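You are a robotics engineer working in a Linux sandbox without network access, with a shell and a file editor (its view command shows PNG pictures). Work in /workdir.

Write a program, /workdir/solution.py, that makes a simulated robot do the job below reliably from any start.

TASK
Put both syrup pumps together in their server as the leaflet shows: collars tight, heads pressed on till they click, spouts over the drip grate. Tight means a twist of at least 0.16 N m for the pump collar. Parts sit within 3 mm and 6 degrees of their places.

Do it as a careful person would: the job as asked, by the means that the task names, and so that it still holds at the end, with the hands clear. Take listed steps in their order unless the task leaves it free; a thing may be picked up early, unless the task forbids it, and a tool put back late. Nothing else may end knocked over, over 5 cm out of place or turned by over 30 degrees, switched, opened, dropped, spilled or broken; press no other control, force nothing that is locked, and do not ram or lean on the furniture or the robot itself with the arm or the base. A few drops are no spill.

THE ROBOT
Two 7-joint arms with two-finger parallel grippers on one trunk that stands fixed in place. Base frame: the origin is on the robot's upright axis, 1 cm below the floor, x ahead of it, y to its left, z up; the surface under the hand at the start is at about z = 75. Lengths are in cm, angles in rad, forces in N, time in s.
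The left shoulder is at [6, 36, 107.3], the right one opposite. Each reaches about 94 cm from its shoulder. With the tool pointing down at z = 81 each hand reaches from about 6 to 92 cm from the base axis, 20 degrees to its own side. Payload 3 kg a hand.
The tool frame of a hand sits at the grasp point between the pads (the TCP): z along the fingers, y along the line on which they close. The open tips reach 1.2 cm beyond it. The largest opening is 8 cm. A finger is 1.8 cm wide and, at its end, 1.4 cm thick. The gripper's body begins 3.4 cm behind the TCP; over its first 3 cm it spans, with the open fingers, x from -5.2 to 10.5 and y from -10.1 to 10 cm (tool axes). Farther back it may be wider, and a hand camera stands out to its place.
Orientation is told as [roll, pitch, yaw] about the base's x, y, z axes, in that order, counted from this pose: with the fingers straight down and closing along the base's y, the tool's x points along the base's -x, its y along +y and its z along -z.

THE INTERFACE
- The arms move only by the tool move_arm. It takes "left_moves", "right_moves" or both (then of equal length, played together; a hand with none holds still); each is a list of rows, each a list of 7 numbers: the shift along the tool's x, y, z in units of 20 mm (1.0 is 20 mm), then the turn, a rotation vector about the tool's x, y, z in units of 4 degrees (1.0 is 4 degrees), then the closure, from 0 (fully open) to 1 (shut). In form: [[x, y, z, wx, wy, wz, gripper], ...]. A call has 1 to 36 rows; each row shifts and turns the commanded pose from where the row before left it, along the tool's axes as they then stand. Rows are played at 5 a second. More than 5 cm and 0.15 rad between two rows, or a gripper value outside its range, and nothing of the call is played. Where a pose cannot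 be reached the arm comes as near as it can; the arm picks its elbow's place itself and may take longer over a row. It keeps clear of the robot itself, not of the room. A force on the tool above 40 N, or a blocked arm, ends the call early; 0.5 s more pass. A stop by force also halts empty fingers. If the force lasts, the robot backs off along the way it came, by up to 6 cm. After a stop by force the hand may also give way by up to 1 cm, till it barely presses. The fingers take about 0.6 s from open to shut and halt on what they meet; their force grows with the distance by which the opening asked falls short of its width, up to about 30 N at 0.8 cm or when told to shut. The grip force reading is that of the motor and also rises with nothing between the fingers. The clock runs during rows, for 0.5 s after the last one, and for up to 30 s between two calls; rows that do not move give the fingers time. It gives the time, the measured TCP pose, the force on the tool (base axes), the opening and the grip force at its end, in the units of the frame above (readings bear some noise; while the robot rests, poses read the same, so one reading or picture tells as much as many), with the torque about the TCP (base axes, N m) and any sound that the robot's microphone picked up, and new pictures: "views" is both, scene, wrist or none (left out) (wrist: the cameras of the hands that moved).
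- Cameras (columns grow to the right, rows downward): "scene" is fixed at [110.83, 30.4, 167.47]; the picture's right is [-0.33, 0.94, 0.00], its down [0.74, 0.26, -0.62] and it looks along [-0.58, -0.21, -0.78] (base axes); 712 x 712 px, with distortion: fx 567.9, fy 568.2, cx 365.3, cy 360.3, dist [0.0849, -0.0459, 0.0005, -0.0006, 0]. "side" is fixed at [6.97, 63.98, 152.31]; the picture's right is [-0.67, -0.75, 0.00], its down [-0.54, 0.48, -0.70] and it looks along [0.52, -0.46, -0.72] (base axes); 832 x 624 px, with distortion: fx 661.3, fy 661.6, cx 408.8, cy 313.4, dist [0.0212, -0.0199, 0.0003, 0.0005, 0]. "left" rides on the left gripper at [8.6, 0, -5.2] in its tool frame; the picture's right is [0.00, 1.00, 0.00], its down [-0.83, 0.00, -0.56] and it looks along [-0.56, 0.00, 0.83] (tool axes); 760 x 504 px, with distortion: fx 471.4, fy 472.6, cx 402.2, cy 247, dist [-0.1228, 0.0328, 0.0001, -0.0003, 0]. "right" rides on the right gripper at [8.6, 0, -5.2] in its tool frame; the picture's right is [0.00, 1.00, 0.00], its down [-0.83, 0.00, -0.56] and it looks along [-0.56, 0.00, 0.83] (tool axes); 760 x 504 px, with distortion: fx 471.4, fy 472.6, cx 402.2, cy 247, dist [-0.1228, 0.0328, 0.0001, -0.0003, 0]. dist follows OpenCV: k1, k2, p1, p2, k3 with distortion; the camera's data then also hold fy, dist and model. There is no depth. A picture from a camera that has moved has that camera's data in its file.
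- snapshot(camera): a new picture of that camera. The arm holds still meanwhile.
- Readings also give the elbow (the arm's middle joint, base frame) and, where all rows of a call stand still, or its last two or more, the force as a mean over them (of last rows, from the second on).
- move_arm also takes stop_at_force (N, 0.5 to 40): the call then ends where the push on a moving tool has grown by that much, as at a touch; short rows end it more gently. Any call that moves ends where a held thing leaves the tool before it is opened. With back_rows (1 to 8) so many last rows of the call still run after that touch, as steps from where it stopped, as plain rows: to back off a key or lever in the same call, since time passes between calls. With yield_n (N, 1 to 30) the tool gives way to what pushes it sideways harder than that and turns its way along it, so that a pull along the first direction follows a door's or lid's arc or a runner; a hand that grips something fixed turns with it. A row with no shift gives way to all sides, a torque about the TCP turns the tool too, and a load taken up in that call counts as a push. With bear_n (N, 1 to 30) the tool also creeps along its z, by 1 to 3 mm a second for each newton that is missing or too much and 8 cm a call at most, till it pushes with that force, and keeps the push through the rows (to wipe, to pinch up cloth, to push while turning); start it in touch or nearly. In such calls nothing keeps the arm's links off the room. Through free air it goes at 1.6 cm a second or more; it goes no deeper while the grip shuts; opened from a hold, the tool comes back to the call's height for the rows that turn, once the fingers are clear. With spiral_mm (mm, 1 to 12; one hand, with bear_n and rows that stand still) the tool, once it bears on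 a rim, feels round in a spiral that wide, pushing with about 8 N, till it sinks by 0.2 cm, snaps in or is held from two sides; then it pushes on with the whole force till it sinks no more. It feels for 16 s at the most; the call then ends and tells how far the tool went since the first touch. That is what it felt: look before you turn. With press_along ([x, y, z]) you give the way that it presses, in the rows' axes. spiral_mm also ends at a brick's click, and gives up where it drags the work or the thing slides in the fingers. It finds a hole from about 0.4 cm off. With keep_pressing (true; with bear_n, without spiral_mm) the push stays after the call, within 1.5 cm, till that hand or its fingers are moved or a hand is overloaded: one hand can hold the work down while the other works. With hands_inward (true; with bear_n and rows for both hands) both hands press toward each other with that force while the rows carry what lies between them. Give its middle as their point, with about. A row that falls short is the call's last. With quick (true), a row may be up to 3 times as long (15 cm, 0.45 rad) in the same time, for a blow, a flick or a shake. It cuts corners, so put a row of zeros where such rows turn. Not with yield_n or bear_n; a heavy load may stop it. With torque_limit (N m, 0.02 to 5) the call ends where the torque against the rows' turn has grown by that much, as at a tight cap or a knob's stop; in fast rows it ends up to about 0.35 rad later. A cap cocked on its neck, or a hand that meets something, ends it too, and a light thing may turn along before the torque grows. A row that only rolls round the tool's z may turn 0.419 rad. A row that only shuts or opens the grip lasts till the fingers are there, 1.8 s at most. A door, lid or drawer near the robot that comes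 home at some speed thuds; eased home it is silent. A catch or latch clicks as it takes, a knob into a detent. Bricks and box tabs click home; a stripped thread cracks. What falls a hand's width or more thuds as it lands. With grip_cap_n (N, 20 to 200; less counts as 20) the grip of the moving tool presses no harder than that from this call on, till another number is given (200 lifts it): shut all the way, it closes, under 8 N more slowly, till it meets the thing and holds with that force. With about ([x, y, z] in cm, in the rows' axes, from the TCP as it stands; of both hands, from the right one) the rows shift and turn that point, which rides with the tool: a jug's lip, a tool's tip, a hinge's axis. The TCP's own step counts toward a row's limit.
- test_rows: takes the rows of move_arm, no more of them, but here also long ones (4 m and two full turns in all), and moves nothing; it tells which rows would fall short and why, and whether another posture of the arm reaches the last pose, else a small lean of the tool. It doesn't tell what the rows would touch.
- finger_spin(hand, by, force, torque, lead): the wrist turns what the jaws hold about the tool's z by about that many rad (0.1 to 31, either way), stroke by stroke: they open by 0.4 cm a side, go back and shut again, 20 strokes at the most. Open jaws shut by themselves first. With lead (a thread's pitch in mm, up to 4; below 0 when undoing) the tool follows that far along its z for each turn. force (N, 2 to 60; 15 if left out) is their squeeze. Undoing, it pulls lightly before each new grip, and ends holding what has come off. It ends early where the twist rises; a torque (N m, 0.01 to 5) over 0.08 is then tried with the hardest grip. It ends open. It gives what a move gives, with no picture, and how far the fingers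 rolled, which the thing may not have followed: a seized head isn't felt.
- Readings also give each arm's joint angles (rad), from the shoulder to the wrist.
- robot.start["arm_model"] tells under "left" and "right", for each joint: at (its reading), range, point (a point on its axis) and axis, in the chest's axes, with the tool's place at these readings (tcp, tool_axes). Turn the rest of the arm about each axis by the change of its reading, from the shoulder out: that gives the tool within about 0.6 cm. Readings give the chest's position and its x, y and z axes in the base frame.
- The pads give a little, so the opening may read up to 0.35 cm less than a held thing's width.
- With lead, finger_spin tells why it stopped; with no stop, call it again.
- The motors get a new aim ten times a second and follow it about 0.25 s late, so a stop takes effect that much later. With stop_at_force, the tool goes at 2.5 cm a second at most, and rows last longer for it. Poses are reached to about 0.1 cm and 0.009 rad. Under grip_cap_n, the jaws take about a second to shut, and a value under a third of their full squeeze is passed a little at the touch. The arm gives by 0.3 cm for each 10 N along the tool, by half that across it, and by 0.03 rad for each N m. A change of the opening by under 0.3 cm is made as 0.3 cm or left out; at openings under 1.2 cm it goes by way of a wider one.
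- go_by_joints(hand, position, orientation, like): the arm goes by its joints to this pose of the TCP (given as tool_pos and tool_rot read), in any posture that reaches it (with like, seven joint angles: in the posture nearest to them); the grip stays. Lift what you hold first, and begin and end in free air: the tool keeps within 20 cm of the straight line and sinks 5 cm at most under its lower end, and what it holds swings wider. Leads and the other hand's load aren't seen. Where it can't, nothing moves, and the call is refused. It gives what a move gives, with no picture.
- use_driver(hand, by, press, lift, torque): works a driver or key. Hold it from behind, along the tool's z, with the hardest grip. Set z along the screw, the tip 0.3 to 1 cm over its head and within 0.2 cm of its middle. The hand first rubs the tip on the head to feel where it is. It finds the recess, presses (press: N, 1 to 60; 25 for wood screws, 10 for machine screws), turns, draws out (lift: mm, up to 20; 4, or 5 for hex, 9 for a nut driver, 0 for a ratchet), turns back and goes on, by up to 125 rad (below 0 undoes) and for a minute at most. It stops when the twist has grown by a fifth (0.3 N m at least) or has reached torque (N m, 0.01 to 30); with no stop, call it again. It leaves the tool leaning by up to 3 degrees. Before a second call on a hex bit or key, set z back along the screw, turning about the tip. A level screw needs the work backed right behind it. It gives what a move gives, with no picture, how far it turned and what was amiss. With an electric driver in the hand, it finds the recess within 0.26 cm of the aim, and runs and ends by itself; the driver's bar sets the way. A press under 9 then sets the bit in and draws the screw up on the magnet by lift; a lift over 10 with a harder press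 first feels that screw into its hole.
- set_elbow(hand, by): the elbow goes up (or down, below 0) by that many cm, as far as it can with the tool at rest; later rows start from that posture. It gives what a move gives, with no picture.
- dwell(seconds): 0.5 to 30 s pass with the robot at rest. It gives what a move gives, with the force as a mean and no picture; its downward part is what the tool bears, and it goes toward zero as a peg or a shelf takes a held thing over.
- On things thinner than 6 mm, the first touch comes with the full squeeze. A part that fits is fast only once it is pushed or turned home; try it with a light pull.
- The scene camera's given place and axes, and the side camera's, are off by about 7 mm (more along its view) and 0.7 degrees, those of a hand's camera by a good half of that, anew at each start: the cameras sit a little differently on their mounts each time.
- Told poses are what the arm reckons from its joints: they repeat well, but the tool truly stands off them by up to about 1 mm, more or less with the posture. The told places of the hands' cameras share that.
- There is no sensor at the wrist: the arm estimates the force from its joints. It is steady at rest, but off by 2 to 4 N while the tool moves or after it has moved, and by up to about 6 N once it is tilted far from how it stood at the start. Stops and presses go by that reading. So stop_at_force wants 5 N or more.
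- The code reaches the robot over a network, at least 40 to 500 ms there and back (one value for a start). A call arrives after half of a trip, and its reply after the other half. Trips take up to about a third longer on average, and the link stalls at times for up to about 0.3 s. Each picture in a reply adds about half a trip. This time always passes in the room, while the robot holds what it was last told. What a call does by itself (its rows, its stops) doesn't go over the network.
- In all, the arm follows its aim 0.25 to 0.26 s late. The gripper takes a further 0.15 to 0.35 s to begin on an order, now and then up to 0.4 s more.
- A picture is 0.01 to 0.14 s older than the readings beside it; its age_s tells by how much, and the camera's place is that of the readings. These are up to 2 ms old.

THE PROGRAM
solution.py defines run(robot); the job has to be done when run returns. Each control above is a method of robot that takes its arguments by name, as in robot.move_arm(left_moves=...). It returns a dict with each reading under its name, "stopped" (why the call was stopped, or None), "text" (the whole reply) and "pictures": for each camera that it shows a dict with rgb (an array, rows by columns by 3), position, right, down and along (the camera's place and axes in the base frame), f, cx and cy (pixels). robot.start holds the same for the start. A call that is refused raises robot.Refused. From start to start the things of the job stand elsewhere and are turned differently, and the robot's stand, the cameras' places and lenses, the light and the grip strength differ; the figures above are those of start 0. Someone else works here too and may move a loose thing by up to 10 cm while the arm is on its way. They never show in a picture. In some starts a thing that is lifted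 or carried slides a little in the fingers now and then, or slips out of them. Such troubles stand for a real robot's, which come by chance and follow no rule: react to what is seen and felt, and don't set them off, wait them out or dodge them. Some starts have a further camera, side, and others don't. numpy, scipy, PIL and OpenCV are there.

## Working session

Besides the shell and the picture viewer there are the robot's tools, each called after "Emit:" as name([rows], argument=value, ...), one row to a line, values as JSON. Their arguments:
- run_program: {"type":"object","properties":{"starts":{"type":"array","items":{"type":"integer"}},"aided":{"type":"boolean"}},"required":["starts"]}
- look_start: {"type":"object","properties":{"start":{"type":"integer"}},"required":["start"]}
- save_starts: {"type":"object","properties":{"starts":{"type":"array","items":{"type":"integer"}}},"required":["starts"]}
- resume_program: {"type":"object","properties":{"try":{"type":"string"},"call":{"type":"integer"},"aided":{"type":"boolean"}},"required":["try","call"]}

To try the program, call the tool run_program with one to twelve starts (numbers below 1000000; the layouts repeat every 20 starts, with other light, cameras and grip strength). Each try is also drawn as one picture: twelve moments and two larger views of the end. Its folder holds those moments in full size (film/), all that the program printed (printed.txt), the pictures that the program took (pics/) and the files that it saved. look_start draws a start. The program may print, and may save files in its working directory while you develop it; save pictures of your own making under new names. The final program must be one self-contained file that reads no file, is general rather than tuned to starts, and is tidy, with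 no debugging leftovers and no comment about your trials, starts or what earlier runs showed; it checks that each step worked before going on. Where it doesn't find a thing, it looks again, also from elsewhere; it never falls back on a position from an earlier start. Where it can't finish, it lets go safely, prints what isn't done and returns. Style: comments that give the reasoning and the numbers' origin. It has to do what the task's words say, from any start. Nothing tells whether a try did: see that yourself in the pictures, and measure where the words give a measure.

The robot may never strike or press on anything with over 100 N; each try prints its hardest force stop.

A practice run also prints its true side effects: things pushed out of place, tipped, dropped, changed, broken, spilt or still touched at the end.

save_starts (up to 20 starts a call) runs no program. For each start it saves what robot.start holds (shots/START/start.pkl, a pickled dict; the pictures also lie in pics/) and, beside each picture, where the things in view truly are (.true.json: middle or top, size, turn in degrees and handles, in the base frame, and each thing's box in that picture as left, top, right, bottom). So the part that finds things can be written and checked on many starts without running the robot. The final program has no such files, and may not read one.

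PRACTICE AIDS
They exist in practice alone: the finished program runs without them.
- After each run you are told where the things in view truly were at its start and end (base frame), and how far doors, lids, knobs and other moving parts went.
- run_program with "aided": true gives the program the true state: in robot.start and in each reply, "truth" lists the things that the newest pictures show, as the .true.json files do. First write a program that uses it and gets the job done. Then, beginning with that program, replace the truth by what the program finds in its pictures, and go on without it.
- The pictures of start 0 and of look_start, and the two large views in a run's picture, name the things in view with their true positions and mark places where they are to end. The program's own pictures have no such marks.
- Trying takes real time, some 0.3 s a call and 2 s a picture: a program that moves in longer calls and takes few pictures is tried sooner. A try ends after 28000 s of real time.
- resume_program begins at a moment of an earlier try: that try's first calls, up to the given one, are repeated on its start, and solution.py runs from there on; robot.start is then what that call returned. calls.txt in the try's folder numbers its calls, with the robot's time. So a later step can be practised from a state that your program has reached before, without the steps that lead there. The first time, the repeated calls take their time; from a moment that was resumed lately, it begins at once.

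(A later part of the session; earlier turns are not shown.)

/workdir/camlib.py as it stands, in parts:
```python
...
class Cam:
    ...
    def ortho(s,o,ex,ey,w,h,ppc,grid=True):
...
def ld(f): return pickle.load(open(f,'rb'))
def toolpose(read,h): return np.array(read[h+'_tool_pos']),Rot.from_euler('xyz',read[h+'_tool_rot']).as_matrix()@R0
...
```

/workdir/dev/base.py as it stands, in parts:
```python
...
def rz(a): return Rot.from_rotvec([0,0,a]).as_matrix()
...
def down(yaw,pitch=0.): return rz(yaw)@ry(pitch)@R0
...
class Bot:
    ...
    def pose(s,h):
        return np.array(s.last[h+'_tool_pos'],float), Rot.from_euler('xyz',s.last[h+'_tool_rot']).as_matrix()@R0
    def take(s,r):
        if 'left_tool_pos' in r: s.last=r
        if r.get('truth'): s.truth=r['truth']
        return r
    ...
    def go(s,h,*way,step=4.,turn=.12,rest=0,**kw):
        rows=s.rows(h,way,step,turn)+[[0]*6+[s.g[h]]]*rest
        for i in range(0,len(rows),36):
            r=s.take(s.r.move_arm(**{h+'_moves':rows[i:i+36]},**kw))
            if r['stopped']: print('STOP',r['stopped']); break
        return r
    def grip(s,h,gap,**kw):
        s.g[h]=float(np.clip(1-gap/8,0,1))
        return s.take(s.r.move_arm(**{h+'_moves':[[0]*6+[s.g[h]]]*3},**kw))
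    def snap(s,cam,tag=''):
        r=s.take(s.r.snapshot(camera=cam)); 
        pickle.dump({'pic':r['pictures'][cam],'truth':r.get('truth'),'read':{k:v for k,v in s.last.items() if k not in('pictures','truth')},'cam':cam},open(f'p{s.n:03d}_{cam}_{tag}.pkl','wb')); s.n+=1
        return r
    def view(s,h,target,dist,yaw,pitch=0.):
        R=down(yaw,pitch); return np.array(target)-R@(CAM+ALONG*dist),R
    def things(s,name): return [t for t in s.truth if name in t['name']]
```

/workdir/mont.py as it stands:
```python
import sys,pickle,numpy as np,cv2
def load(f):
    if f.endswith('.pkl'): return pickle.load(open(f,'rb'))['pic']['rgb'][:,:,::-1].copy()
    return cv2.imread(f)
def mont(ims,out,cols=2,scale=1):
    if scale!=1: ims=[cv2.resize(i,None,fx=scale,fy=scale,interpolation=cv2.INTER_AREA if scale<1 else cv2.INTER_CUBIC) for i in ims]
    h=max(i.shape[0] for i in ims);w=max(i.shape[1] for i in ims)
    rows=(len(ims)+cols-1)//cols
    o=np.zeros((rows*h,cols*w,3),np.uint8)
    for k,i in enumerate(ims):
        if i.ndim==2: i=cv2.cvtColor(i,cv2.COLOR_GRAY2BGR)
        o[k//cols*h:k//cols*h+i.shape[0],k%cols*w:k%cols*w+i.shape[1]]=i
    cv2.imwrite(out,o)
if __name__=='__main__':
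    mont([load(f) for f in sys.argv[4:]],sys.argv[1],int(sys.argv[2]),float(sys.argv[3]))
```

Emit:
run_program(starts=[0], aided=true)

```text
start 0: the program ran to its end; ended at 167 s after 85 calls; force stops 0; side effects: none; picture: runs/003_start0/film.png
truly, at the start (base frame, cm): syrup server middle [59.6, 9.2, 80.5], turned -168.0 degrees; drip grate middle [38.2, 4.5, 75.8], turned -94.0 degrees; pump barrel middle [67.1, 34.1, 80.7], turned -98.0 degrees; valve ball middle [63.7, -32.4, 75.7], turned 148.0 degrees; pump spring middle [40.9, -26.5, 77.2], turned 114.0 degrees; pump plunger middle [69.9, -5.6, 79.3], turned -154.0 degrees; pump barrel middle [60.7, 49.0, 80.7], turned -14.0 degrees; valve ball middle [74.5, -28.7, 75.7], turned -138.0 degrees; pump spring middle [37.4, -17.0, 77.2], turned 60.0 degrees; pump plunger middle [60.4, -19.9, 80.1], turned -174.0 degrees; pump collar middle [51.8, 27.7, 76.0], turned -71.0 degrees; pump head middle [41.1, 29.0, 76.3], turned 32.0 degrees; pump collar middle [48.9, 41.5, 76.0], turned -90.0 degrees; pump head middle [45.3, 49.5, 76.3], turned -105.0 degrees; drying board middle [55.2, -13.5, 75.9], turned -84.0 degrees; syrup pump leaflet middle [88.7, -10.6, 88.2], turned -93.0 degrees
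truly, at the end (base frame, cm): syrup server middle [59.6, 9.2, 80.5], turned -168.0 degrees; drip grate middle [38.3, 4.5, 75.8], turned -94.0 degrees; pump barrel middle [67.1, 34.1, 80.7], turned -98.0 degrees; valve ball middle [63.7, -32.4, 75.7], turned 148.0 degrees; pump spring middle [40.9, -26.5, 77.2], turned 114.0 degrees; pump plunger middle [69.9, -5.6, 79.3], turned -154.0 degrees; pump barrel middle [60.7, 49.0, 80.7], turned -14.0 degrees; valve ball middle [74.5, -28.7, 75.7], turned -138.0 degrees; pump spring middle [37.4, -17.0, 77.2], turned 60.0 degrees; pump plunger middle [60.4, -19.9, 80.1], turned -174.0 degrees; pump collar middle [51.8, 27.7, 76.0], turned -71.0 degrees; pump head middle [41.2, 28.9, 76.3], turned 33.0 degrees; pump collar middle [48.8, 41.6, 76.0], turned -91.0 degrees; pump head middle [45.4, 50.1, 76.3], turned -103.0 degrees; syrup pump leaflet middle [88.7, -10.6, 88.2], turned -93.0 degrees; drying board middle [55.2, -13.5, 75.9], turned -84.0 degrees
, 0.13, -0.03] gap 3.36 30.2 None []
up 63.7 [51.97, 22.0, 108.97] [0.0, 0.0, 0.004] F [-0.4, 0.5, -1.9] T [0.04, -0.01, -0.03] gap 3.36 29.9 None []
under 68.1 [51.99, 32.03, 109.01] [-0.005, -1.199, -1.566] F [1.2, 1.6, -0.9] T [0.16, 0.35, -0.58] gap 3.36 30.0 None []
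down 74.5 [67.12, 34.11, 86.16] [0.004, 0.0, -0.136] F [-0.3, -0.2, 0.0] T [0.09, -0.15, 0.16] gap 3.36 30.3 None []
collar 84.5 [48.91, 41.48, 76.51] [-0.002, 0.0, 0.005] F [0.9, 1.1, -0.2] T [-0.08, 0.1, 0.29] gap 7.5 0.1 None []
held 86.3 [48.9, 41.48, 76.51] [-0.002, 0.0, 0.005] F [0.8, 1.2, -0.4] T [-0.08, 0.09, 0.28] gap 4.59 29.9 None []
up 90.4 [52.13, 22.0, 104.87] [0.005, 0.005, -0.002] F [-1.5, 0.1, 0.3] T [0.07, -0.22, 0.06] gap 4.59 30.1 None []
under 95.6 [52.0, 24.0, 104.99] [-0.01, -1.201, -1.56] F [0.4, 2.0, -0.5] T [0.23, 0.3, -0.44] gap 4.59 29.9 None []
STOP stopped in row 1 (left hand): the force on the tool changed by as much as was asked; the commanded pose now lies on the row's line, as far along as the tool got
down 103.0 [48.87, 41.57, 76.5] [-0.002, -0.005, -0.004] F [0.7, -0.2, 1.7] T [0.2, 0.09, 0.02] gap 4.59 29.5 stopped in row 1 (left hand): the force on the tool changed by as much as was asked; the commanded pose now lies on the row's line, as far along as the tool got ["stopped in row 1 (left hand): the force on the tool changed by as much as was asked; the commanded pose now lies on the row's line, as far along as the tool got"]
head 115.5 [38.94, 32.56, 76.6] [0.005, 0.0, -1.014] F [0.0, 0.7, -0.2] T [0.01, -0.02, 0.16] gap 7.5 0.1 None []
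held 117.4 [38.95, 32.58, 76.58] [0.005, 0.0, -1.014] F [-0.2, 0.4, -0.1] T [0.04, -0.05, 0.14] gap 3.39 30.0 None []
up 121.6 [51.98, 21.89, 104.92] [0.007, 0.0, 0.002] F [-0.3, 2.2, 1.4] T [-0.29, -0.06, -0.04] gap 3.39 29.8 None []
under 126.1 [51.97, 23.98, 105.02] [-0.009, -1.204, -1.555] F [1.2, 2.3, 0.5] T [0.11, 0.26, -0.72] gap 3.39 29.9 None []
down 132.2 [38.91, 32.49, 76.7] [0.0, 0.0, -1.012] F [0.3, 0.2, 0.6] T [0.07, 0.11, 0.07] gap 3.39 30.2 None []
grate 142.5 [38.8, 12.58, 76.18] [0.0, 0.0, -1.644] F [0.8, 0.7, -0.1] T [0.01, 0.22, 0.11] gap 7.5 0.1 None []
held 144.2 [38.81, 12.59, 76.19] [0.0, 0.002, -1.644] F [0.9, 1.2, 0.0] T [0.0, 0.22, 0.16] gap 5.57 29.9 None []
up 149.6 [51.83, 21.99, 105.01] [-0.004, -0.005, 0.0] F [0.2, 0.8, -1.8] T [0.08, 0.15, -0.04] gap 5.57 29.6 None []
down 156.5 [38.79, 12.49, 76.26] [-0.002, 0.004, -1.642] F [0.4, 0.6, -2.2] T [0.13, 0.12, -0.15] gap 5.57 30.4 None []
```

```bash
cd /workdir; head -5 runs/003_start0/printed.txt | cut -c1-200; python3 - <<'E'
from camlib import *
from mont import mont
C=ld('cal0.pkl')
fs=sorted(glob.glob('runs/003_start0/p*_hand.pkl'))
ims=[]
for f in [fs[i] for i in (0,2,6,5)]:
    d=ld(f);c=Cam(d['pic'],C['right']);p,R=toolpose(d['read'],'left')
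    if f==fs[6]: ims.append(c.ortho(p+[0,5,0],[1,0,0],[0,0,1],(-13,13),(-9,15),28))
    elif f==fs[5]: ims.append(c.ortho(p,[1,0,0],[0,0,1],(-32,13),(-2,40),16))
    else: ims.append(c.ortho(p,[1,0,0],[0,0,1],(-13,13),(-2,22),28))
mont(ims,'v/a.png',2)
E
```

```text
horiz 33.8 [51.99, 22.04, 112.1] [1.765, -1.566, 2.951] F [-0.3, 1.5, 0.1] T [0.09, 0.59, -0.49] gap 8.01 0.1 None []
gap2 47.1 [52.03, 21.94, 104.89] [-0.002, 0.0, 1.569] F [-0.9, 0.4, -1.2] T [-0.1, -0.01, 0.07] gap 2.04 0.1 None []
barrel 58.3 [67.13, 34.08, 86.05] [0.002, -0.002, -0.143] F [1.0, 0.0, 1.1] T [0.06, 0.14, -0.03] gap 7.53 0.1 None []
held 60.4 [67.13, 34.06, 86.03] [0.0, -0.002, -0.143] F [0.9, 0.0, 0.8] T [0.02, 0.13, -0.03] gap 3.36 30.2 None []
up 63.7 [51.97, 22.0, 108.97] [0.0, 0.0, 0.004] F [-0.4, 0.5, -1.9] T [0.04, -0.01, -0.03] gap 3.36 29.9 None []
```

View /workdir/v/a.png

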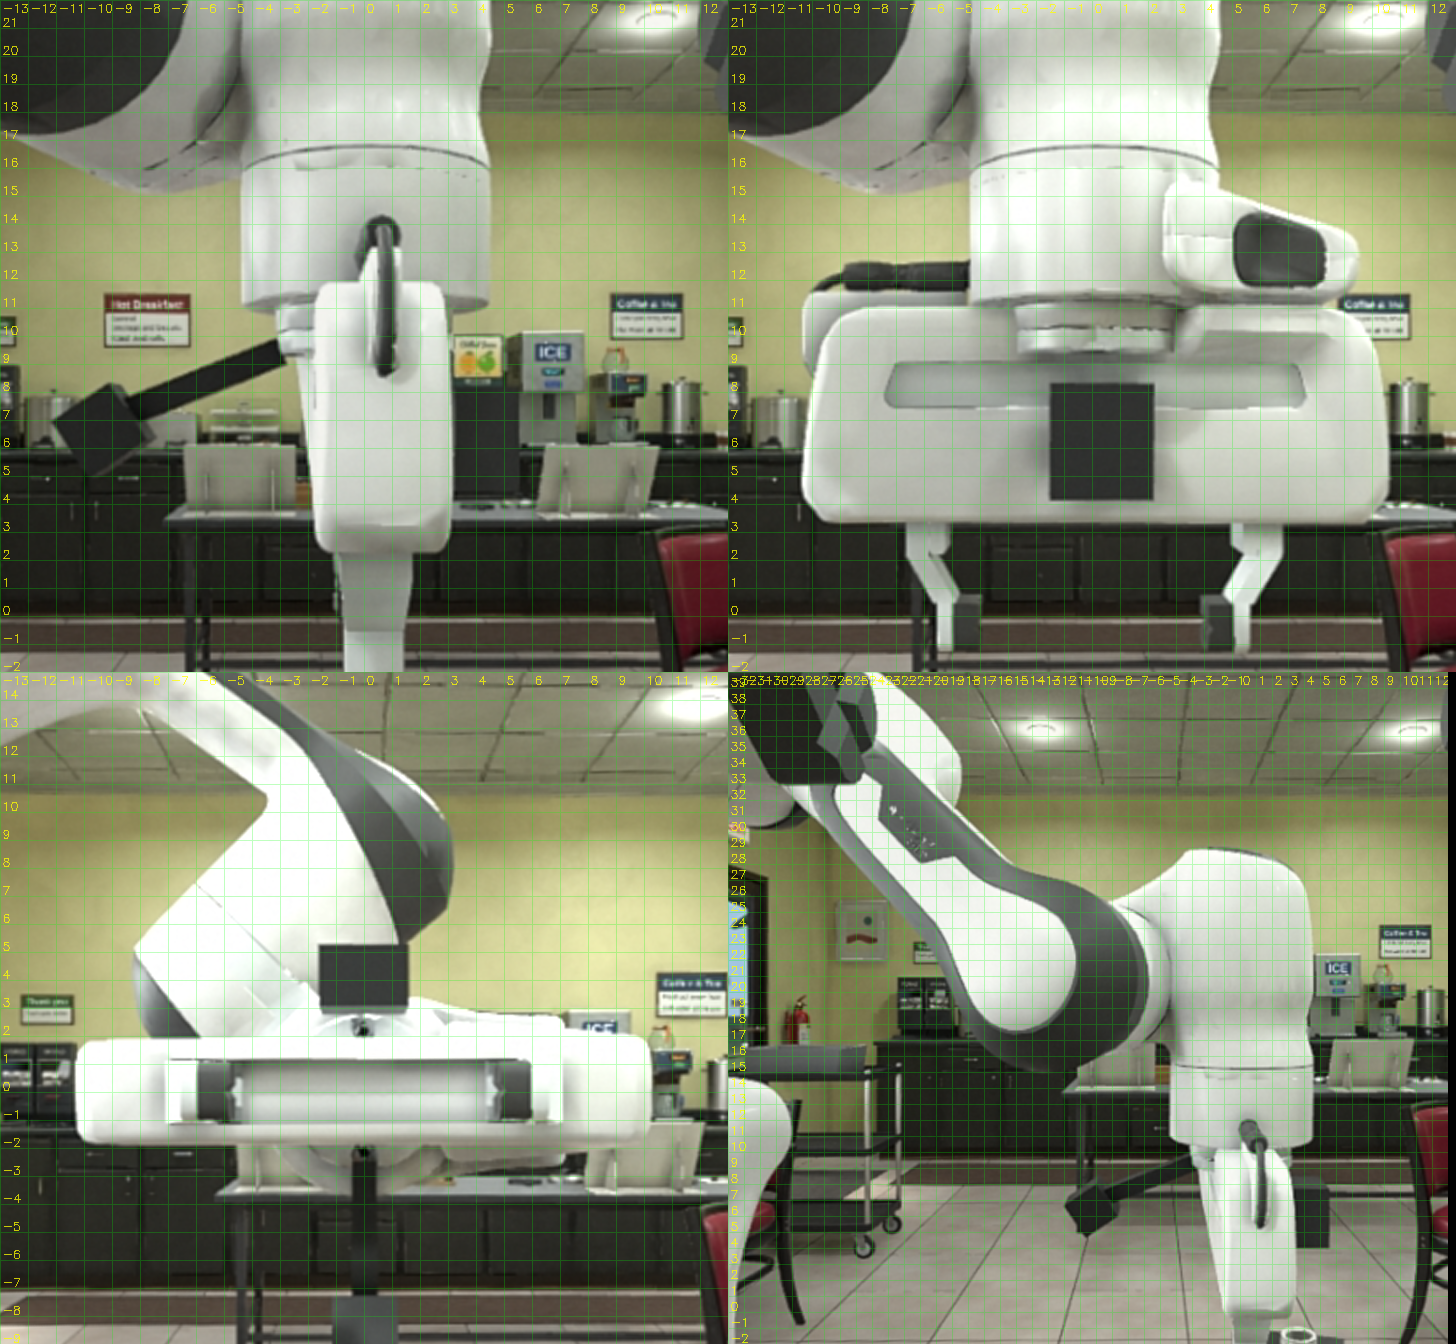

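```bash
cd /workdir; python3 - <<'E'
from camlib import *
from mont import mont,load
C=ld('cal0.pkl')
g=lambda n:sorted(glob.glob(f'runs/003_start0/p*_{n}.pkl'))
ims=[]
for n,w,h,s in (('barrelside',(-6,6),(-12,1),38),('collarside',(-3,3),(-3.5,3),76),('headside',(-2,11),(-5,3),35),('grateside',(-3,19),(-5,3),20)):
    d=ld(g(n)[0]);c=Cam(d['pic'],C['right']);p,R=toolpose(d['read'],'left')
    ims.append(c.ortho(p,[1,0,0],[0,0,1],w,h,s))
ims[2]=np.vstack([ims[2][:,:440],ims.pop()])
for n in('barrelunder','collarunder','headunder'):
    ims.append(load(g(n)[0])[:494,170:626][::-1,::-1])
mont(ims,'v/a.png',3)
mont([load(g(n+'held')[1]) for n in('barrel','collar','head','grate')],'v/b.png',2,.8)
E
```

```text
(no output)
```

View /workdir/v/a.png

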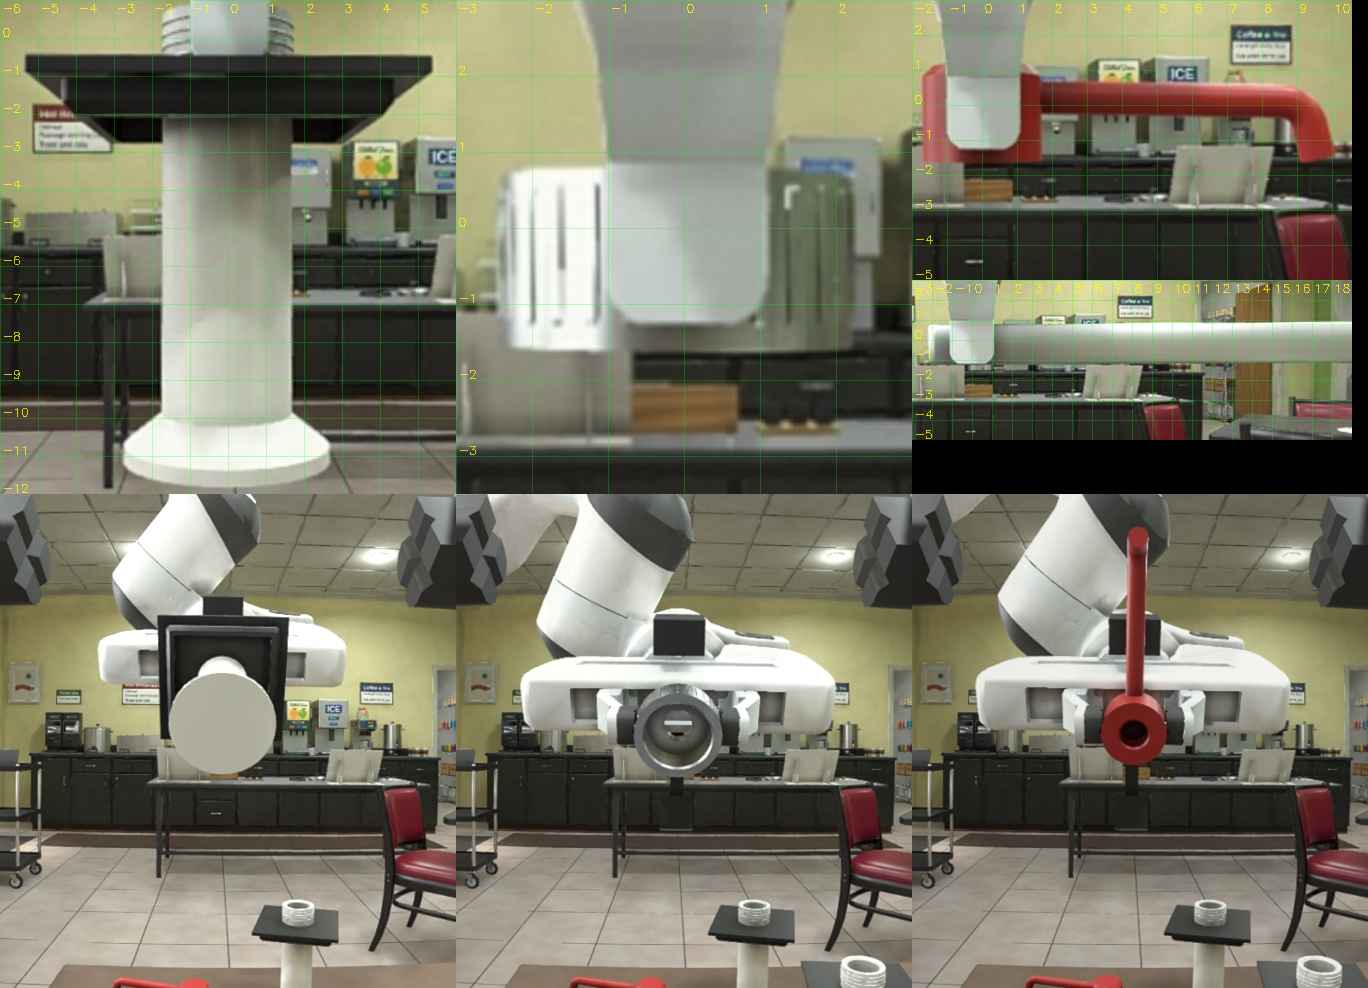

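View /workdir/v/b.png

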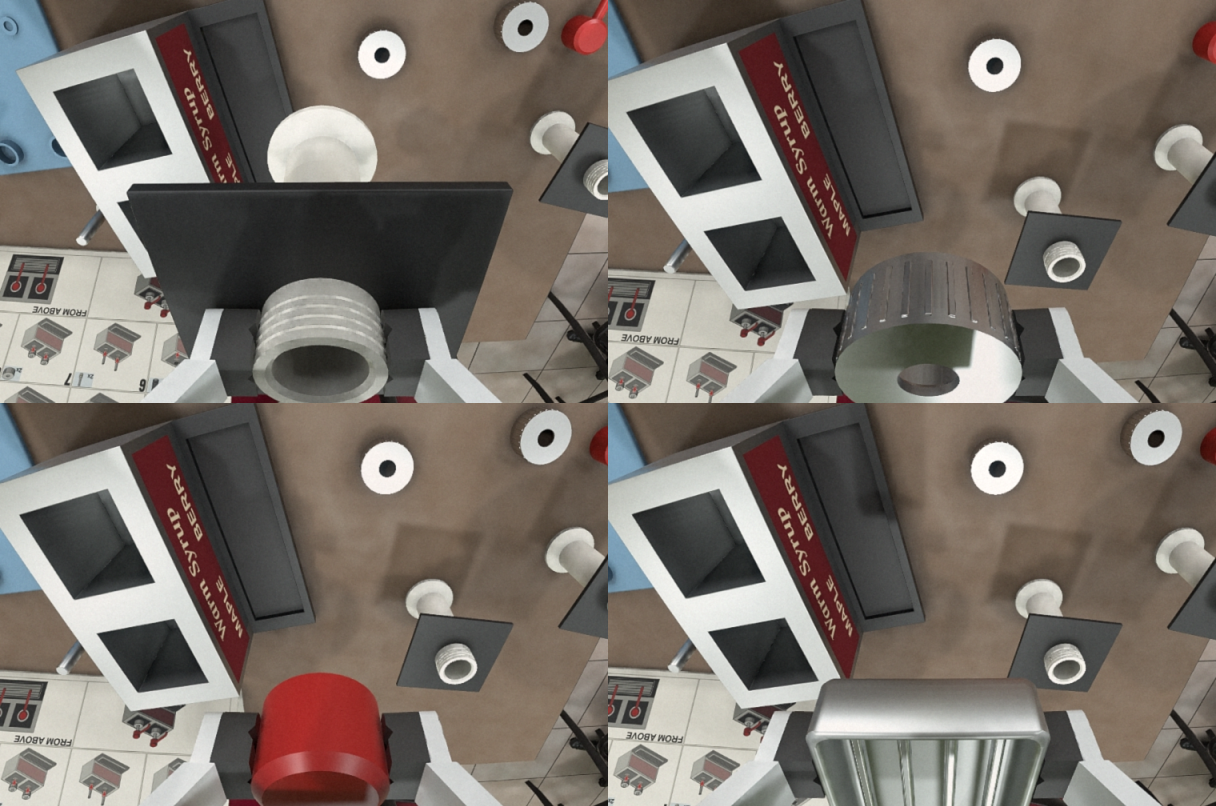

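```bash
cd /workdir; cat >> dev/base.py <<'E'
def show(b,h,tag):
    r=b.last
    print(tag,r['clock'],r[h+'_tool_pos'],r[h+'_tool_rot'],'F',r[h+'_force'],'T',r[h+'_ft_torque'],'gap',r[h+'_finger_gap'],r[h+'_grip_force'],[l for l in r['text'].split('\n') if not l.startswith(('left_','right_','chest','clock','left joints','right joints'))],{k:v for k,v in r.items() if not k.startswith(('left','right','chest','clock','text','pictures','truth','stopped'))})
def tr(b,name):
    print('   ',[(t['centre'],t['yaw'],t['tilt'],t['foot_top_z']) for t in b.things(name)])
E
cat > dev/e3.py <<'E'
def run(robot):
    b=Bot(robot); Z=74.9; A=np.radians(-168); SR=rz(A); S=lambda x,y,z:np.array([59.6,9.2,Z])+SR@[x,y,z]
    up=lambda p,z:[p[0],p[1],z]
    def pick(h,name,p,yaw,gap,top=103):
        p=np.array(p,float); R=down(yaw)
        b.g[h]=1-gap/8
        b.go(h,(up(p,top),R),(p+[0,0,4],R)); b.go(h,(p,R),step=1); 
        b.grip(h,0); show(b,h,name+' held'); b.go(h,(up(p,top),R))
    def fine(h,p,R):
        for i in range(3):
            b.go(h,(p,R),rest=1); q,Q=b.pose(h); print('  err',(q-p).round(3),Rot.from_matrix(Q@R.T).as_rotvec().round(4))
    h='left'
    pick(h,'grate',[38.2+.52,4.5+7.5,Z+1.6],np.radians(-94),7.5,96)
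    R=down(A+np.pi); p=S(14.8,-5.9,1.6+1.2)
    b.go(h,(up(p,96),R)); b.snap(h,'grate'); b.go(h,(p+[0,0,1],R),step=2); b.go(h,(p+[0,0,-.3],R),step=.2,stop_at_force=6); show(b,h,'grate down')
    b.grip(h,7); b.snap(h,'grate'); tr(b,'grate')
    b.go(h,(up(p,92),R)); b.g[h]=1; R=down(A+np.pi/2,-.26); p=S(20,-7,2.9)
    b.go(h,(up(p,92),R),(p,R),step=2); b.snap(h,'grate')
    b.go(h,(S(12.5,-7,2.9),R),step=.5,stop_at_force=8); show(b,h,'pushed');b.snap('side'); tr(b,'grate')
    b.go(h,(S(11.4,-7,2.9),R),step=.2,stop_at_force=8); show(b,h,'pushed');b.snap('side'); tr(b,'grate');tr(b,'server')
    b.go(h,(S(13,-7,3),R),(S(13,-7,20),R)); b.go(h,b.view(h,S(0,-5,2),30,A+np.pi/2)); b.snap(h,'gratein')
    b.go(h,(S(0,-10,28),None))
    for p,yaw,x in (([67.1,34.1],-98,-5.6),([60.7,49],-104,5.6)):
        pick(h,'barrel',p+[Z+11.3],np.radians(yaw),5.5)
        R=down(A+np.pi/2); p=S(x,3.7,13.0)
        b.go(h,(up(p,103),R)); b.snap(h,'barrelover'); b.go(h,(p+[0,0,2],R),step=2); fine(h,p+[0,0,2],R); b.snap(h,'barrelover')
        b.go(h,(p+[0,0,-.5],R),step=.2,stop_at_force=6); show(b,h,'barrel down'); b.grip(h,5.5); b.go(h,(up(p,97),R)); b.snap(h,'barrelin'); tr(b,'barrel'); b.go(h,(up(p,103),R))
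    b.go(h,([45,42,105],down(0)))
    h='right'
    for name,ps,dz,gap,yaws,rel in (('ball',([63.7,-32.4,Z],[74.5,-28.7,Z]),1.4,3.6,(1.2,0),13.3+1.4),('spring',([40.9,-26.5,Z],[37.4,-17,Z]),4.0,4.4,(0,0),13.3+1.5),('plunger',([69.9,-5.6,Z],[60.4,-19.9,Z+.8]),8.0,3.6,(0,0),13.3+1.5)):
        for p,yaw,x in zip(ps,yaws,(-5.6,5.6)):
            pick(h,name,np.array(p)+[0,0,dz],yaw,gap,100)
            R=down(.5); p=S(x,3.7,13.3+dz+.6)
            b.go(h,(up(p,100),R),(p,R)); fine(h,p,R); b.snap(h,name+'over')
            b.go(h,(S(x,3.7,rel),R),step=.3,stop_at_force=6); show(b,h,name+' down'); b.grip(h,gap); show(b,h,'let go')
            b.go(h,(up(p,98),R)); b.snap(h,name+'in'); b.go(h,b.view(h,S(x,3.7,13.3),17,.5,.596)); b.snap(h,name+'top'); tr(b,name); b.go(h,(up(p,100),R))
    b.go(h,([45,-32,105],down(0)))
    h='left'
    pick(h,'collar',[51.8,27.7,Z+1.6],0,6.2,98)
    R=down(-.5); p=S(-5.6,3.7,23); b.go(h,(p,R)); b.snap(h,'collarover'); b.snap('side')
E
cat dev/base.py dev/e3.py > solution.py
```

```text
(no output)
```

Emit:
run_program(starts=[0], aided=true)

```text
start 0: the program ran to its end; ended at 250 s after 158 calls; force stops 0; side effects: sy collar0 is still touched; picture: runs/004_start0/film.png
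truly, at the start (base frame, cm): syrup server middle [59.6, 9.2, 80.5], turned -168.0 degrees; drip grate middle [38.2, 4.5, 75.8], turned -94.0 degrees; pump barrel middle [67.1, 34.1, 80.7], turned -98.0 degrees; valve ball middle [63.7, -32.4, 75.7], turned 148.0 degrees; pump spring middle [40.9, -26.5, 77.2], turned 114.0 degrees; pump plunger middle [69.9, -5.6, 79.3], turned -154.0 degrees; pump barrel middle [60.7, 49.0, 80.7], turned -14.0 degrees; valve ball middle [74.5, -28.7, 75.7], turned -138.0 degrees; pump spring middle [37.4, -17.0, 77.2], turned 60.0 degrees; pump plunger middle [60.4, -19.9, 80.1], turned -174.0 degrees; pump collar middle [51.8, 27.7, 76.0], turned -71.0 degrees; pump head middle [41.1, 29.0, 76.3], turned 32.0 degrees; pump collar middle [48.9, 41.5, 76.0], turned -90.0 degrees; pump head middle [45.3, 49.5, 76.3], turned -105.0 degrees; drying board middle [55.2, -13.5, 75.9], turned -84.0 degrees; syrup pump leaflet middle [88.7, -10.6, 88.2], turned -93.0 degrees
truly, at the end (base frame, cm): syrup server middle [59.6, 9.2, 80.5], turned -168.0 degrees; drip grate middle [57.0, 14.2, 77.4], turned 10.0 degrees; pump barrel middle [65.9, 6.8, 82.5], turned -78.0 degrees; pump spring middle [65.8, 6.8, 82.4], turned 142.0 degrees; pump plunger middle [69.8, -5.5, 79.3], turned -144.0 degrees; pump barrel middle [54.9, 4.4, 82.5], turned 12.0 degrees; pump spring middle [54.9, 4.5, 82.4], turned 84.0 degrees; pump plunger middle [54.9, 4.4, 92.3], turned -144.0 degrees; pump collar middle [65.7, 6.8, 97.6], turned -100.0 degrees; pump head middle [41.1, 29.0, 76.3], turned 32.0 degrees; pump collar middle [48.9, 41.5, 76.0], turned -90.0 degrees; pump head middle [45.3, 49.5, 76.3], turned -105.0 degrees; syrup pump leaflet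 middle [88.7, -10.6, 88.2], turned -93.0 degrees; drying board middle [55.2, -13.5, 75.9], turned -84.0 degrees; applesauce cup middle [47.3, -49.1, 76.6], turned -89.0 degrees; wrapped waffle middle [59.7, -48.0, 76.0], turned -5.0 degrees
5.8, 6.7, 82.4], 142.0, 0, [80.1, 84.6]), ([37.4, -17.0, 77.2], 60.0, 0, [74.9, 79.4])]
spring held 168.4 [37.39, -16.99, 78.93] [0.002, 0.003, 0.003] F [-1.3, -0.4, -0.5] T [0.06, -0.18, 0.07] gap 2.24 30.3 [] {}
  err [ 0.028 -0.017 -0.07 ] [0.0018 0.001  0.003 ]
  err [-0.052 -0.057  0.03 ] [0.0018 0.001  0.003 ]
  err [-0.002  0.073  0.04 ] [0.0018 0.001  0.003 ]
spring down 179.2 [54.96, 4.43, 89.61] [-0.007, 0.002, 0.494] F [-1.3, 1.7, -0.8] T [-0.24, -0.2, 0.16] gap 2.21 29.8 [] {}
let go 180.8 [54.96, 4.39, 89.59] [-0.007, 0.002, 0.494] F [-1.4, 1.4, -0.5] T [-0.19, -0.24, 0.15] gap 4.42 0.0 [] {}
    [([65.8, 6.7, 82.4], 142.0, 0, [80.1, 84.6]), ([54.9, 4.5, 82.4], 84.0, 0, [80.1, 84.6])]
plunger held 192.6 [69.89, -5.57, 83.11] [0.003, -0.003, -0.007] F [-2.0, 0.8, 5.5] T [-0.08, -0.28, -0.04] gap 1.34 29.8 [] {}
STOP stopped in row 5 (right hand): the held thing left the tool; the commanded pose is now the measured one
  err [0.013 0.015 0.13 ] [-0.001   0.0018 -0.001 ]
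  err [-0.007  0.005 -0.02 ] [-0.001   0.0018 -0.001 ]
  err [ 0.003  0.005 -0.01 ] [ 0.0016 -0.0071 -0.001 ]
plunger down 206.4 [65.86, 6.71, 89.59] [0.0, 0.002, 0.508] F [-0.4, 1.7, 1.4] T [-0.14, -0.21, 0.09] gap 0.0 21.7 [] {}
let go 208.1 [65.86, 6.71, 89.59] [0.0, 0.002, 0.508] F [-0.9, 1.6, 0.3] T [-0.15, -0.23, 0.08] gap 3.61 0.1 [] {}
    [([69.8, -5.5, 79.3], -144.0, 0, [74.9, 83.7]), ([60.4, -19.9, 80.1], -174.0, 0, [75.7, 84.5])]
plunger held 219.0 [60.33, -19.89, 83.77] [-0.002, -0.004, 0.0] F [-2.2, 0.5, 0.3] T [0.06, -0.26, 0.12] gap 1.4 30.3 [] {}
  err [-0.032 -0.057 -0.03 ] [0.    0.    0.004]
  err [ 0.038 -0.017 -0.06 ] [ 0.     0.    -0.005]
  err [-0.032 -0.067  0.01 ] [0.    0.    0.004]
STOP stopped in row 5 (right hand): the force on the tool changed by as much as was asked; the commanded pose now lies on the row's line, as far along as the tool got
plunger down 228.2 [54.84, 4.4, 95.94] [0.0, 0.002, 0.504] F [-2.0, 0.4, -1.7] T [0.06, -0.29, 0.06] gap 1.4 30.1 ["stopped in row 5 (right hand): the force on the tool changed by as much as was asked; the commanded pose now lies on the row's line, as far along as the tool got"] {}
let go 229.9 [54.86, 4.41, 95.98] [0.0, 0.002, 0.504] F [-2.1, 0.2, -0.3] T [0.09, -0.3, 0.06] gap 3.58 0.0 [] {}
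    [([69.8, -5.5, 79.3], -144.0, 0, [74.9, 83.7]), ([54.9, 4.4, 92.3], -144.0, 0, [87.9, 96.7])]
collar held 244.2 [51.85, 27.65, 76.41] [0.0, -0.002, -0.005] F [0.2, -0.8, 0.4] T [0.17, 0.12, 0.06] gap 4.51 29.6 [] {}
```

```bash
cd /workdir; head -42 runs/004_start0/printed.txt | cut -c1-260; tail -2 runs/004_start0/calls.txt
```

```text
grate held 7.6 [38.73, 12.07, 76.53] [0.003, -0.004, -1.632] F [-1.5, 3.2, 0.0] T [-0.29, -0.21, 0.21] gap 5.57 29.8 [] {}
STOP stopped in row 5 (left hand): the force on the tool changed by as much as was asked; the commanded pose now lies on the row's line, as far along as the tool got
grate down 17.5 [43.94, 11.89, 78.13] [-0.002, 0.0, 0.213] F [-0.1, 1.0, 0.0] T [-0.16, 0.1, 0.05] gap 5.57 30.1 ["stopped in row 5 (left hand): the force on the tool changed by as much as was asked; the commanded pose now lies on the row's line, as far along 
    [([51.3, 13.4, 77.4], 12.0, 0, [76.5, 78.3])]
STOP stopped in row 16 (left hand): the force on the tool changed by as much as was asked; the commanded pose now lies on the row's line, as far along as the tool got
pushed 30.5 [45.27, 13.33, 77.75] [-0.004, -0.257, -1.361] F [-0.2, 1.0, 0.7] T [0.1, 0.14, -0.15] gap 0.0 23.9 ["stopped in row 16 (left hand): the force on the tool changed by as much as was asked; the commanded pose now lies on the row's line, as far along 
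    [([56.9, 14.2, 77.4], 10.0, 0, [76.5, 78.3])]
STOP stopped in row 3 (left hand): the force on the tool changed by as much as was asked; the commanded pose now lies on the row's line, as far along as the tool got
pushed 32.1 [45.28, 13.32, 77.76] [-0.007, -0.257, -1.361] F [0.0, 0.5, 0.6] T [0.14, 0.15, -0.13] gap 0.0 22.8 ["stopped in row 3 (left hand): the force on the tool changed by as much as was asked; the commanded pose now lies on the row's line, as far along a
    [([56.9, 14.2, 77.4], 10.0, 0, [76.5, 78.3])]
    [([59.6, 9.2, 80.5], -168.0, 0, [74.9, 86.1])]
barrel held 44.6 [67.12, 34.09, 86.14] [0.002, 0.002, -1.714] F [0.7, 0.0, 1.3] T [0.07, 0.04, 0.23] gap 3.36 30.1 [] {}
  err [ 0.023 -0.025 -0.04 ] [-0.002  -0.0004 -0.0016]
  err [ 0.023 -0.035  0.04 ] [ 0.0045  0.003  -0.0016]
  err [ 0.023  0.015 -0.05 ] [-0.002  -0.0004 -0.0016]
STOP stopped in row 13 (left hand): the force on the tool changed by as much as was asked; the commanded pose now lies on the row's line, as far along as the tool got
barrel down 57.6 [65.86, 6.78, 87.94] [0.0, -0.004, -1.363] F [1.1, 0.9, -0.5] T [-0.19, 0.02, 0.02] gap 3.36 30.0 ["stopped in row 13 (left hand): the force on the tool changed by as much as was asked; the commanded pose now lies on the row's line, as far alo
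    [([65.9, 6.7, 82.5], -78.0, 0, [76.7, 88.3]), ([60.7, 49.0, 80.7], -14.0, 0, [74.9, 86.5])]
barrel held 68.7 [60.63, 48.9, 86.24] [0.0, 0.0, -1.82] F [-0.9, 0.6, -0.7] T [-0.03, 0.16, 0.16] gap 3.36 30.0 [] {}
  err [-0.012  0.043 -0.03 ] [-0.0025 -0.0026 -0.0006]
  err [ 0.048 -0.067  0.02 ] [0.0039 0.0059 0.0004]
  err [-0.002  0.043  0.   ] [-0.0045  0.0021  0.0004]
STOP stopped in row 13 (left hand): the force on the tool changed by as much as was asked; the commanded pose now lies on the row's line, as far along as the tool got
barrel down 82.7 [54.94, 4.41, 88.04] [-0.002, -0.005, -1.361] F [1.9, 2.0, 1.2] T [-0.2, 0.05, 0.1] gap 3.36 30.1 ["stopped in row 13 (left hand): the force on the tool changed by as much as was asked; the commanded pose now lies on the row's line, as far alo
    [([65.9, 6.7, 82.5], -78.0, 0, [76.7, 88.3]), ([54.9, 4.5, 82.5], 12.0, 0, [76.7, 88.3])]
ball held 96.8 [63.74, -32.37, 76.27] [0.0, 0.002, 1.192] F [-1.3, 1.2, -0.3] T [-0.08, -0.26, 0.09] gap 1.46 30.0 [] {}
  err [ 0.003 -0.045 -0.09 ] [-0.0058  0.0003 -0.008 ]
  err [-0.037 -0.035  0.07 ] [0.0034 0.0042 0.001 ]
  err [ 0.053  0.075 -0.04 ] [-0.002  -0.0068  0.001 ]
ball down 106.7 [65.78, 6.69, 89.64] [-0.003, 0.003, 0.501] F [-1.2, 1.0, -0.1] T [-0.09, -0.1, 0.11] gap 1.43 29.7 [] {}
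let go 108.3 [65.77, 6.69, 89.6] [0.004, 0.002, 0.501] F [-1.3, 1.1, 0.2] T [-0.06, -0.09, 0.07] gap 3.61 0.1 [] {}
    [([65.8, 6.6, 78.8], 87.0, 43, [77.4, 80.1]), ([74.5, -28.7, 75.7], -138.0, 0, [74.9, 76.5])]
ball held 119.5 [74.46, -28.72, 76.27] [-0.005, 0.0, 0.002] F [0.1, 0.4, -0.1] T [-0.13, -0.02, 0.05] gap 1.46 29.8 [] {}
  err [ 0.068 -0.067 -0.04 ] [-0.0053 -0.0006  0.002 ]
  err [-0.072 -0.037  0.06 ] [0.0035 0.0019 0.003 ]
  err [-0.012  0.013 -0.06 ] [-0.0053 -0.0006 -0.006 ]
ball down 129.3 [54.91, 4.43, 89.66] [0.002, -0.009, 0.503] F [-1.1, 1.3, 0.9] T [-0.21, -0.17, 0.13] gap 1.43 30.0 [] {}
let go 130.9 [54.91, 4.44, 89.65] [0.002, -0.009, 0.503] F [-0.9, 1.4, 1.0] T [-0.2, -0.17, 0.13] gap 3.64 0.1 ['heard: thud'] {'heard': 'thud'}
    [([65.8, 6.6, 78.8], 87.0, 43, [77.4, 80.1]), ([55.0, 4.5, 78.8], -110.0, 2, [77.9, 79.6])]
spring held 143.4 [40.96, -26.55, 78.88] [0.0, -0.003, -0.003] F [-1.6, 1.4, 1.0] T [-0.14, -0.16, 0.07] gap 2.18 30.0 [] {}
  err [-0.027 -0.005 -0.02 ] [-0.001   0.0018 -0.004 ]
  err [-0.027 -0.005 -0.03 ] [-0.001   0.0018  0.005 ]
157 249.3 s snapshot
158 249.5 s snapshot
```

```bash
cd /workdir; ls runs/004_start0/*.pkl | xargs -n1 basename | tr '\n' ' '; R=runs/004_start0; python3 mont.py v/a.png 3 .66 $R/*gratein.pkl $(ls $R/*barrelover.pkl | tail -1) $(ls $R/*ballover.pkl | tail -1) $(ls $R/*balltop.pkl | tail -1) $(ls $R/*springover.pkl | tail -1) $(ls $R/*springtop.pkl | tail -1)  $(ls $R/*plungerover.pkl | tail -1) $(ls $R/*plungerin.pkl | tail -1) $R/*collarover.pkl
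```

```text
p000_left_grate.pkl p001_left_grate.pkl p002_left_grate.pkl p003_side_.pkl p004_side_.pkl p005_left_gratein.pkl p006_left_barrelover.pkl p007_left_barrelover.pkl p008_left_barrelin.pkl p009_left_barrelover.pkl p010_left_barrelover.pkl p011_left_barrelin.pkl p012_right_ballover.pkl p013_right_ballin.pkl p014_right_balltop.pkl p015_right_ballover.pkl p016_right_ballin.pkl p017_right_balltop.pkl p018_right_springover.pkl p019_right_springin.pkl p020_right_springtop.pkl p021_right_springover.pkl p022_right_springin.pkl p023_right_springtop.pkl p024_right_plungerover.pkl p025_right_plungerin.pkl p026_right_plungertop.pkl p027_right_plungerover.pkl p028_right_plungerin.pkl p029_right_plungertop.pkl p030_left_collarover.pkl p031_side_.pkl 
```

View /workdir/v/a.png

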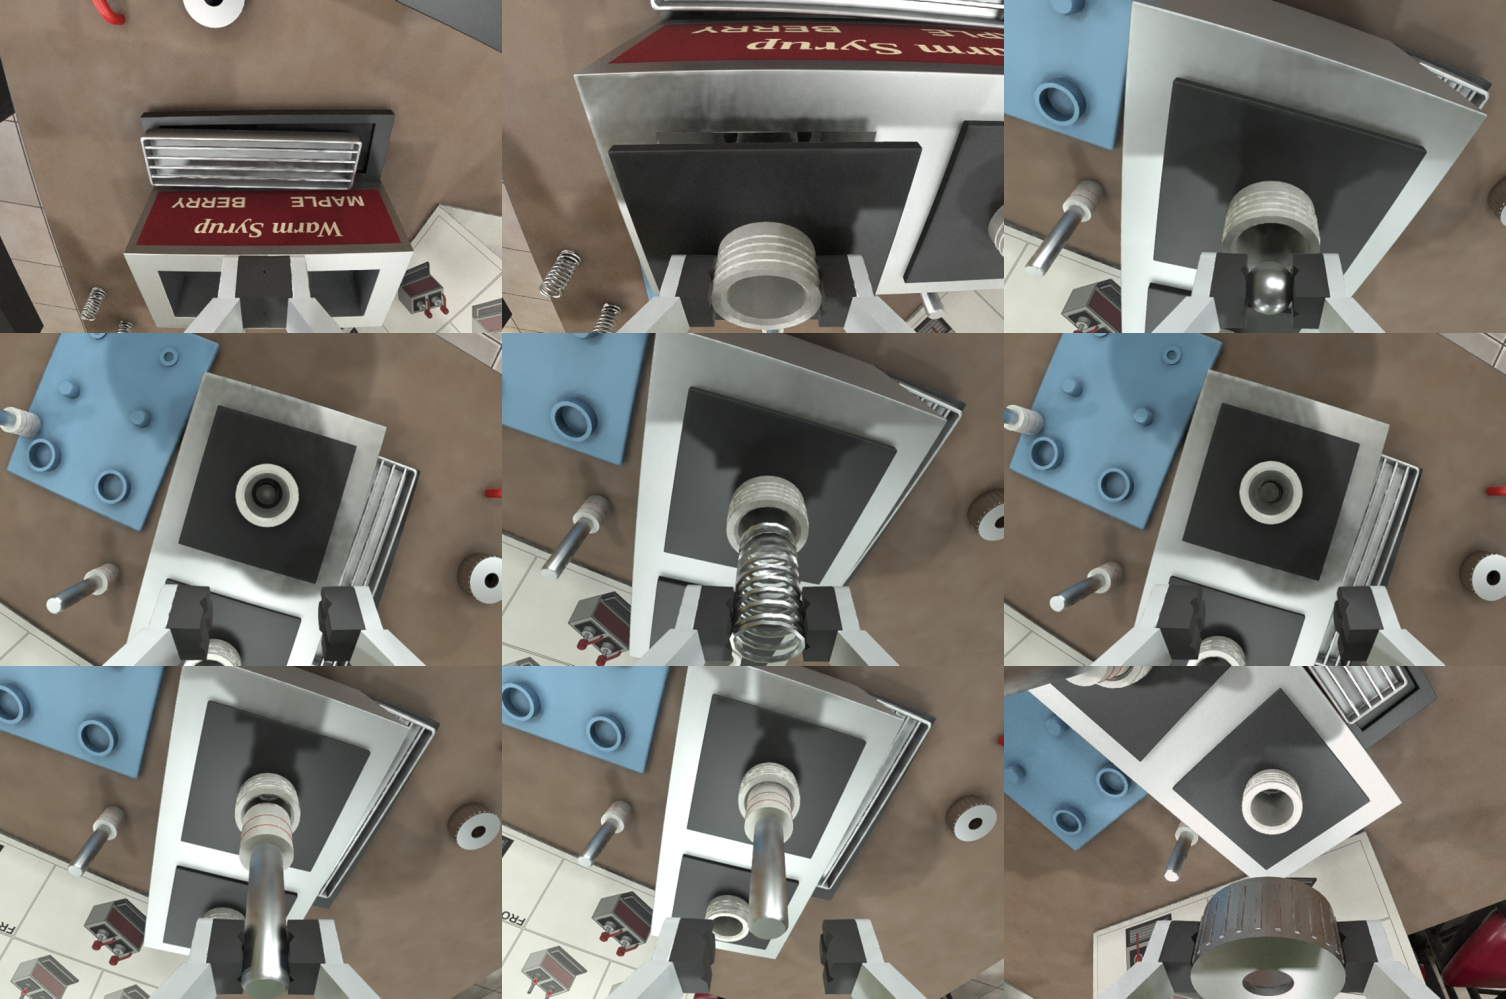

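```bash
cd /workdir; python3 - <<'E'
s=open('dev/base.py').read()
s=s.replace("[l for l in r['text'].split('\\n') if not l.startswith(('left_','right_','chest','clock','left joints','right joints'))],","(r['stopped'] or '')[:70],").replace("print('STOP',r['stopped']); break","print('STOP',r['stopped'][:200]) if 'was asked' not in r['stopped'] else 0; break")
open('dev/base.py','w').write(s)
E
cat > dev/e4.py <<'E'
def run(robot):
    b=Bot(robot); Z=74.9; A=np.radians(-168); SR=rz(A); S=lambda x,y,z:np.array([59.6,9.2,Z])+SR@[x,y,z]
    up=lambda p,z:[p[0],p[1],z]
    def pick(h,name,p,yaw,gap,top=103):
        p=np.array(p,float); R=down(yaw)
        b.g[h]=1-gap/8
        b.go(h,(up(p,top),R),(p+[0,0,4],R)); b.go(h,(p,R),step=1); 
        b.grip(h,0); show(b,h,name+' held'); b.go(h,(up(p,top),R))
    def probe(h,dz,n,fmax):
        out=[]
        for i in range(n):
            r=b.take(robot.move_arm(**{h+'_moves':[[0,0,dz/2,0,0,0,b.g[h]]]+[[0]*6+[b.g[h]]]*2}))
            out.append(f"{r[h+'_tool_pos'][2]-Z:.2f}:{r[h+'_force'][2]}"+(r.get('heard') or ''))
            if r[h+'_force'][2]>fmax: break
        print(' '.join(out))
    b.go('left',([45,42,105],down(0)))
    h='right'; R=down(.5); b.g[h]=.5
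    b.go(h,(S(5.6,3.7,28),R),(S(5.6,3.7,21),R)); b.grip(h,0); probe(h,.2,22,22); b.snap(h,'pl');tr(b,'plunger'); b.grip(h,4); b.go(h,(S(5.6,3.7,28),R)); b.snap(h,'pl');tr(b,'plunger');tr(b,'spring')
    pick(h,'plunger',[69.8,-5.5,Z+8],1.57,3.6,100)
    b.go(h,(S(-5.4,3.7,25),R),(S(-5.4,3.7,21.6),R)); show(b,h,'over')
    r=b.take(robot.move_arm(right_moves=[[0]*6+[1]]*5,bear_n=12,spiral_mm=4)); show(b,h,'spiral'); print(r['text'][-300:])
    b.snap(h,'pl');tr(b,'plunger');probe(h,.3,10,15); b.grip(h,4); b.go(h,(S(-5.6,3.7,28),R)); b.snap(h,'pl');tr(b,'plunger');tr(b,'server');tr(b,'barrel')
    b.go(h,([45,-32,105],down(0)))
    h='left'; R=down(-1.36)
    b.go(h,(S(-5.6,3.7,27),R),(S(-5.6,3.7,22),R)); b.snap(h,'collarover')
    b.go(h,(S(-5.6,3.7,13),R),step=.3,stop_at_force=6); show(b,h,'collar'); b.snap(h,'collaron'); tr(b,'collar'); tr(b,'plunger')
    probe(h,.1,10,12); b.snap(h,'collaron'); tr(b,'collar'); tr(b,'plunger')
E
cat dev/base.py dev/e4.py > solution.py
```

```text
(no output)
```

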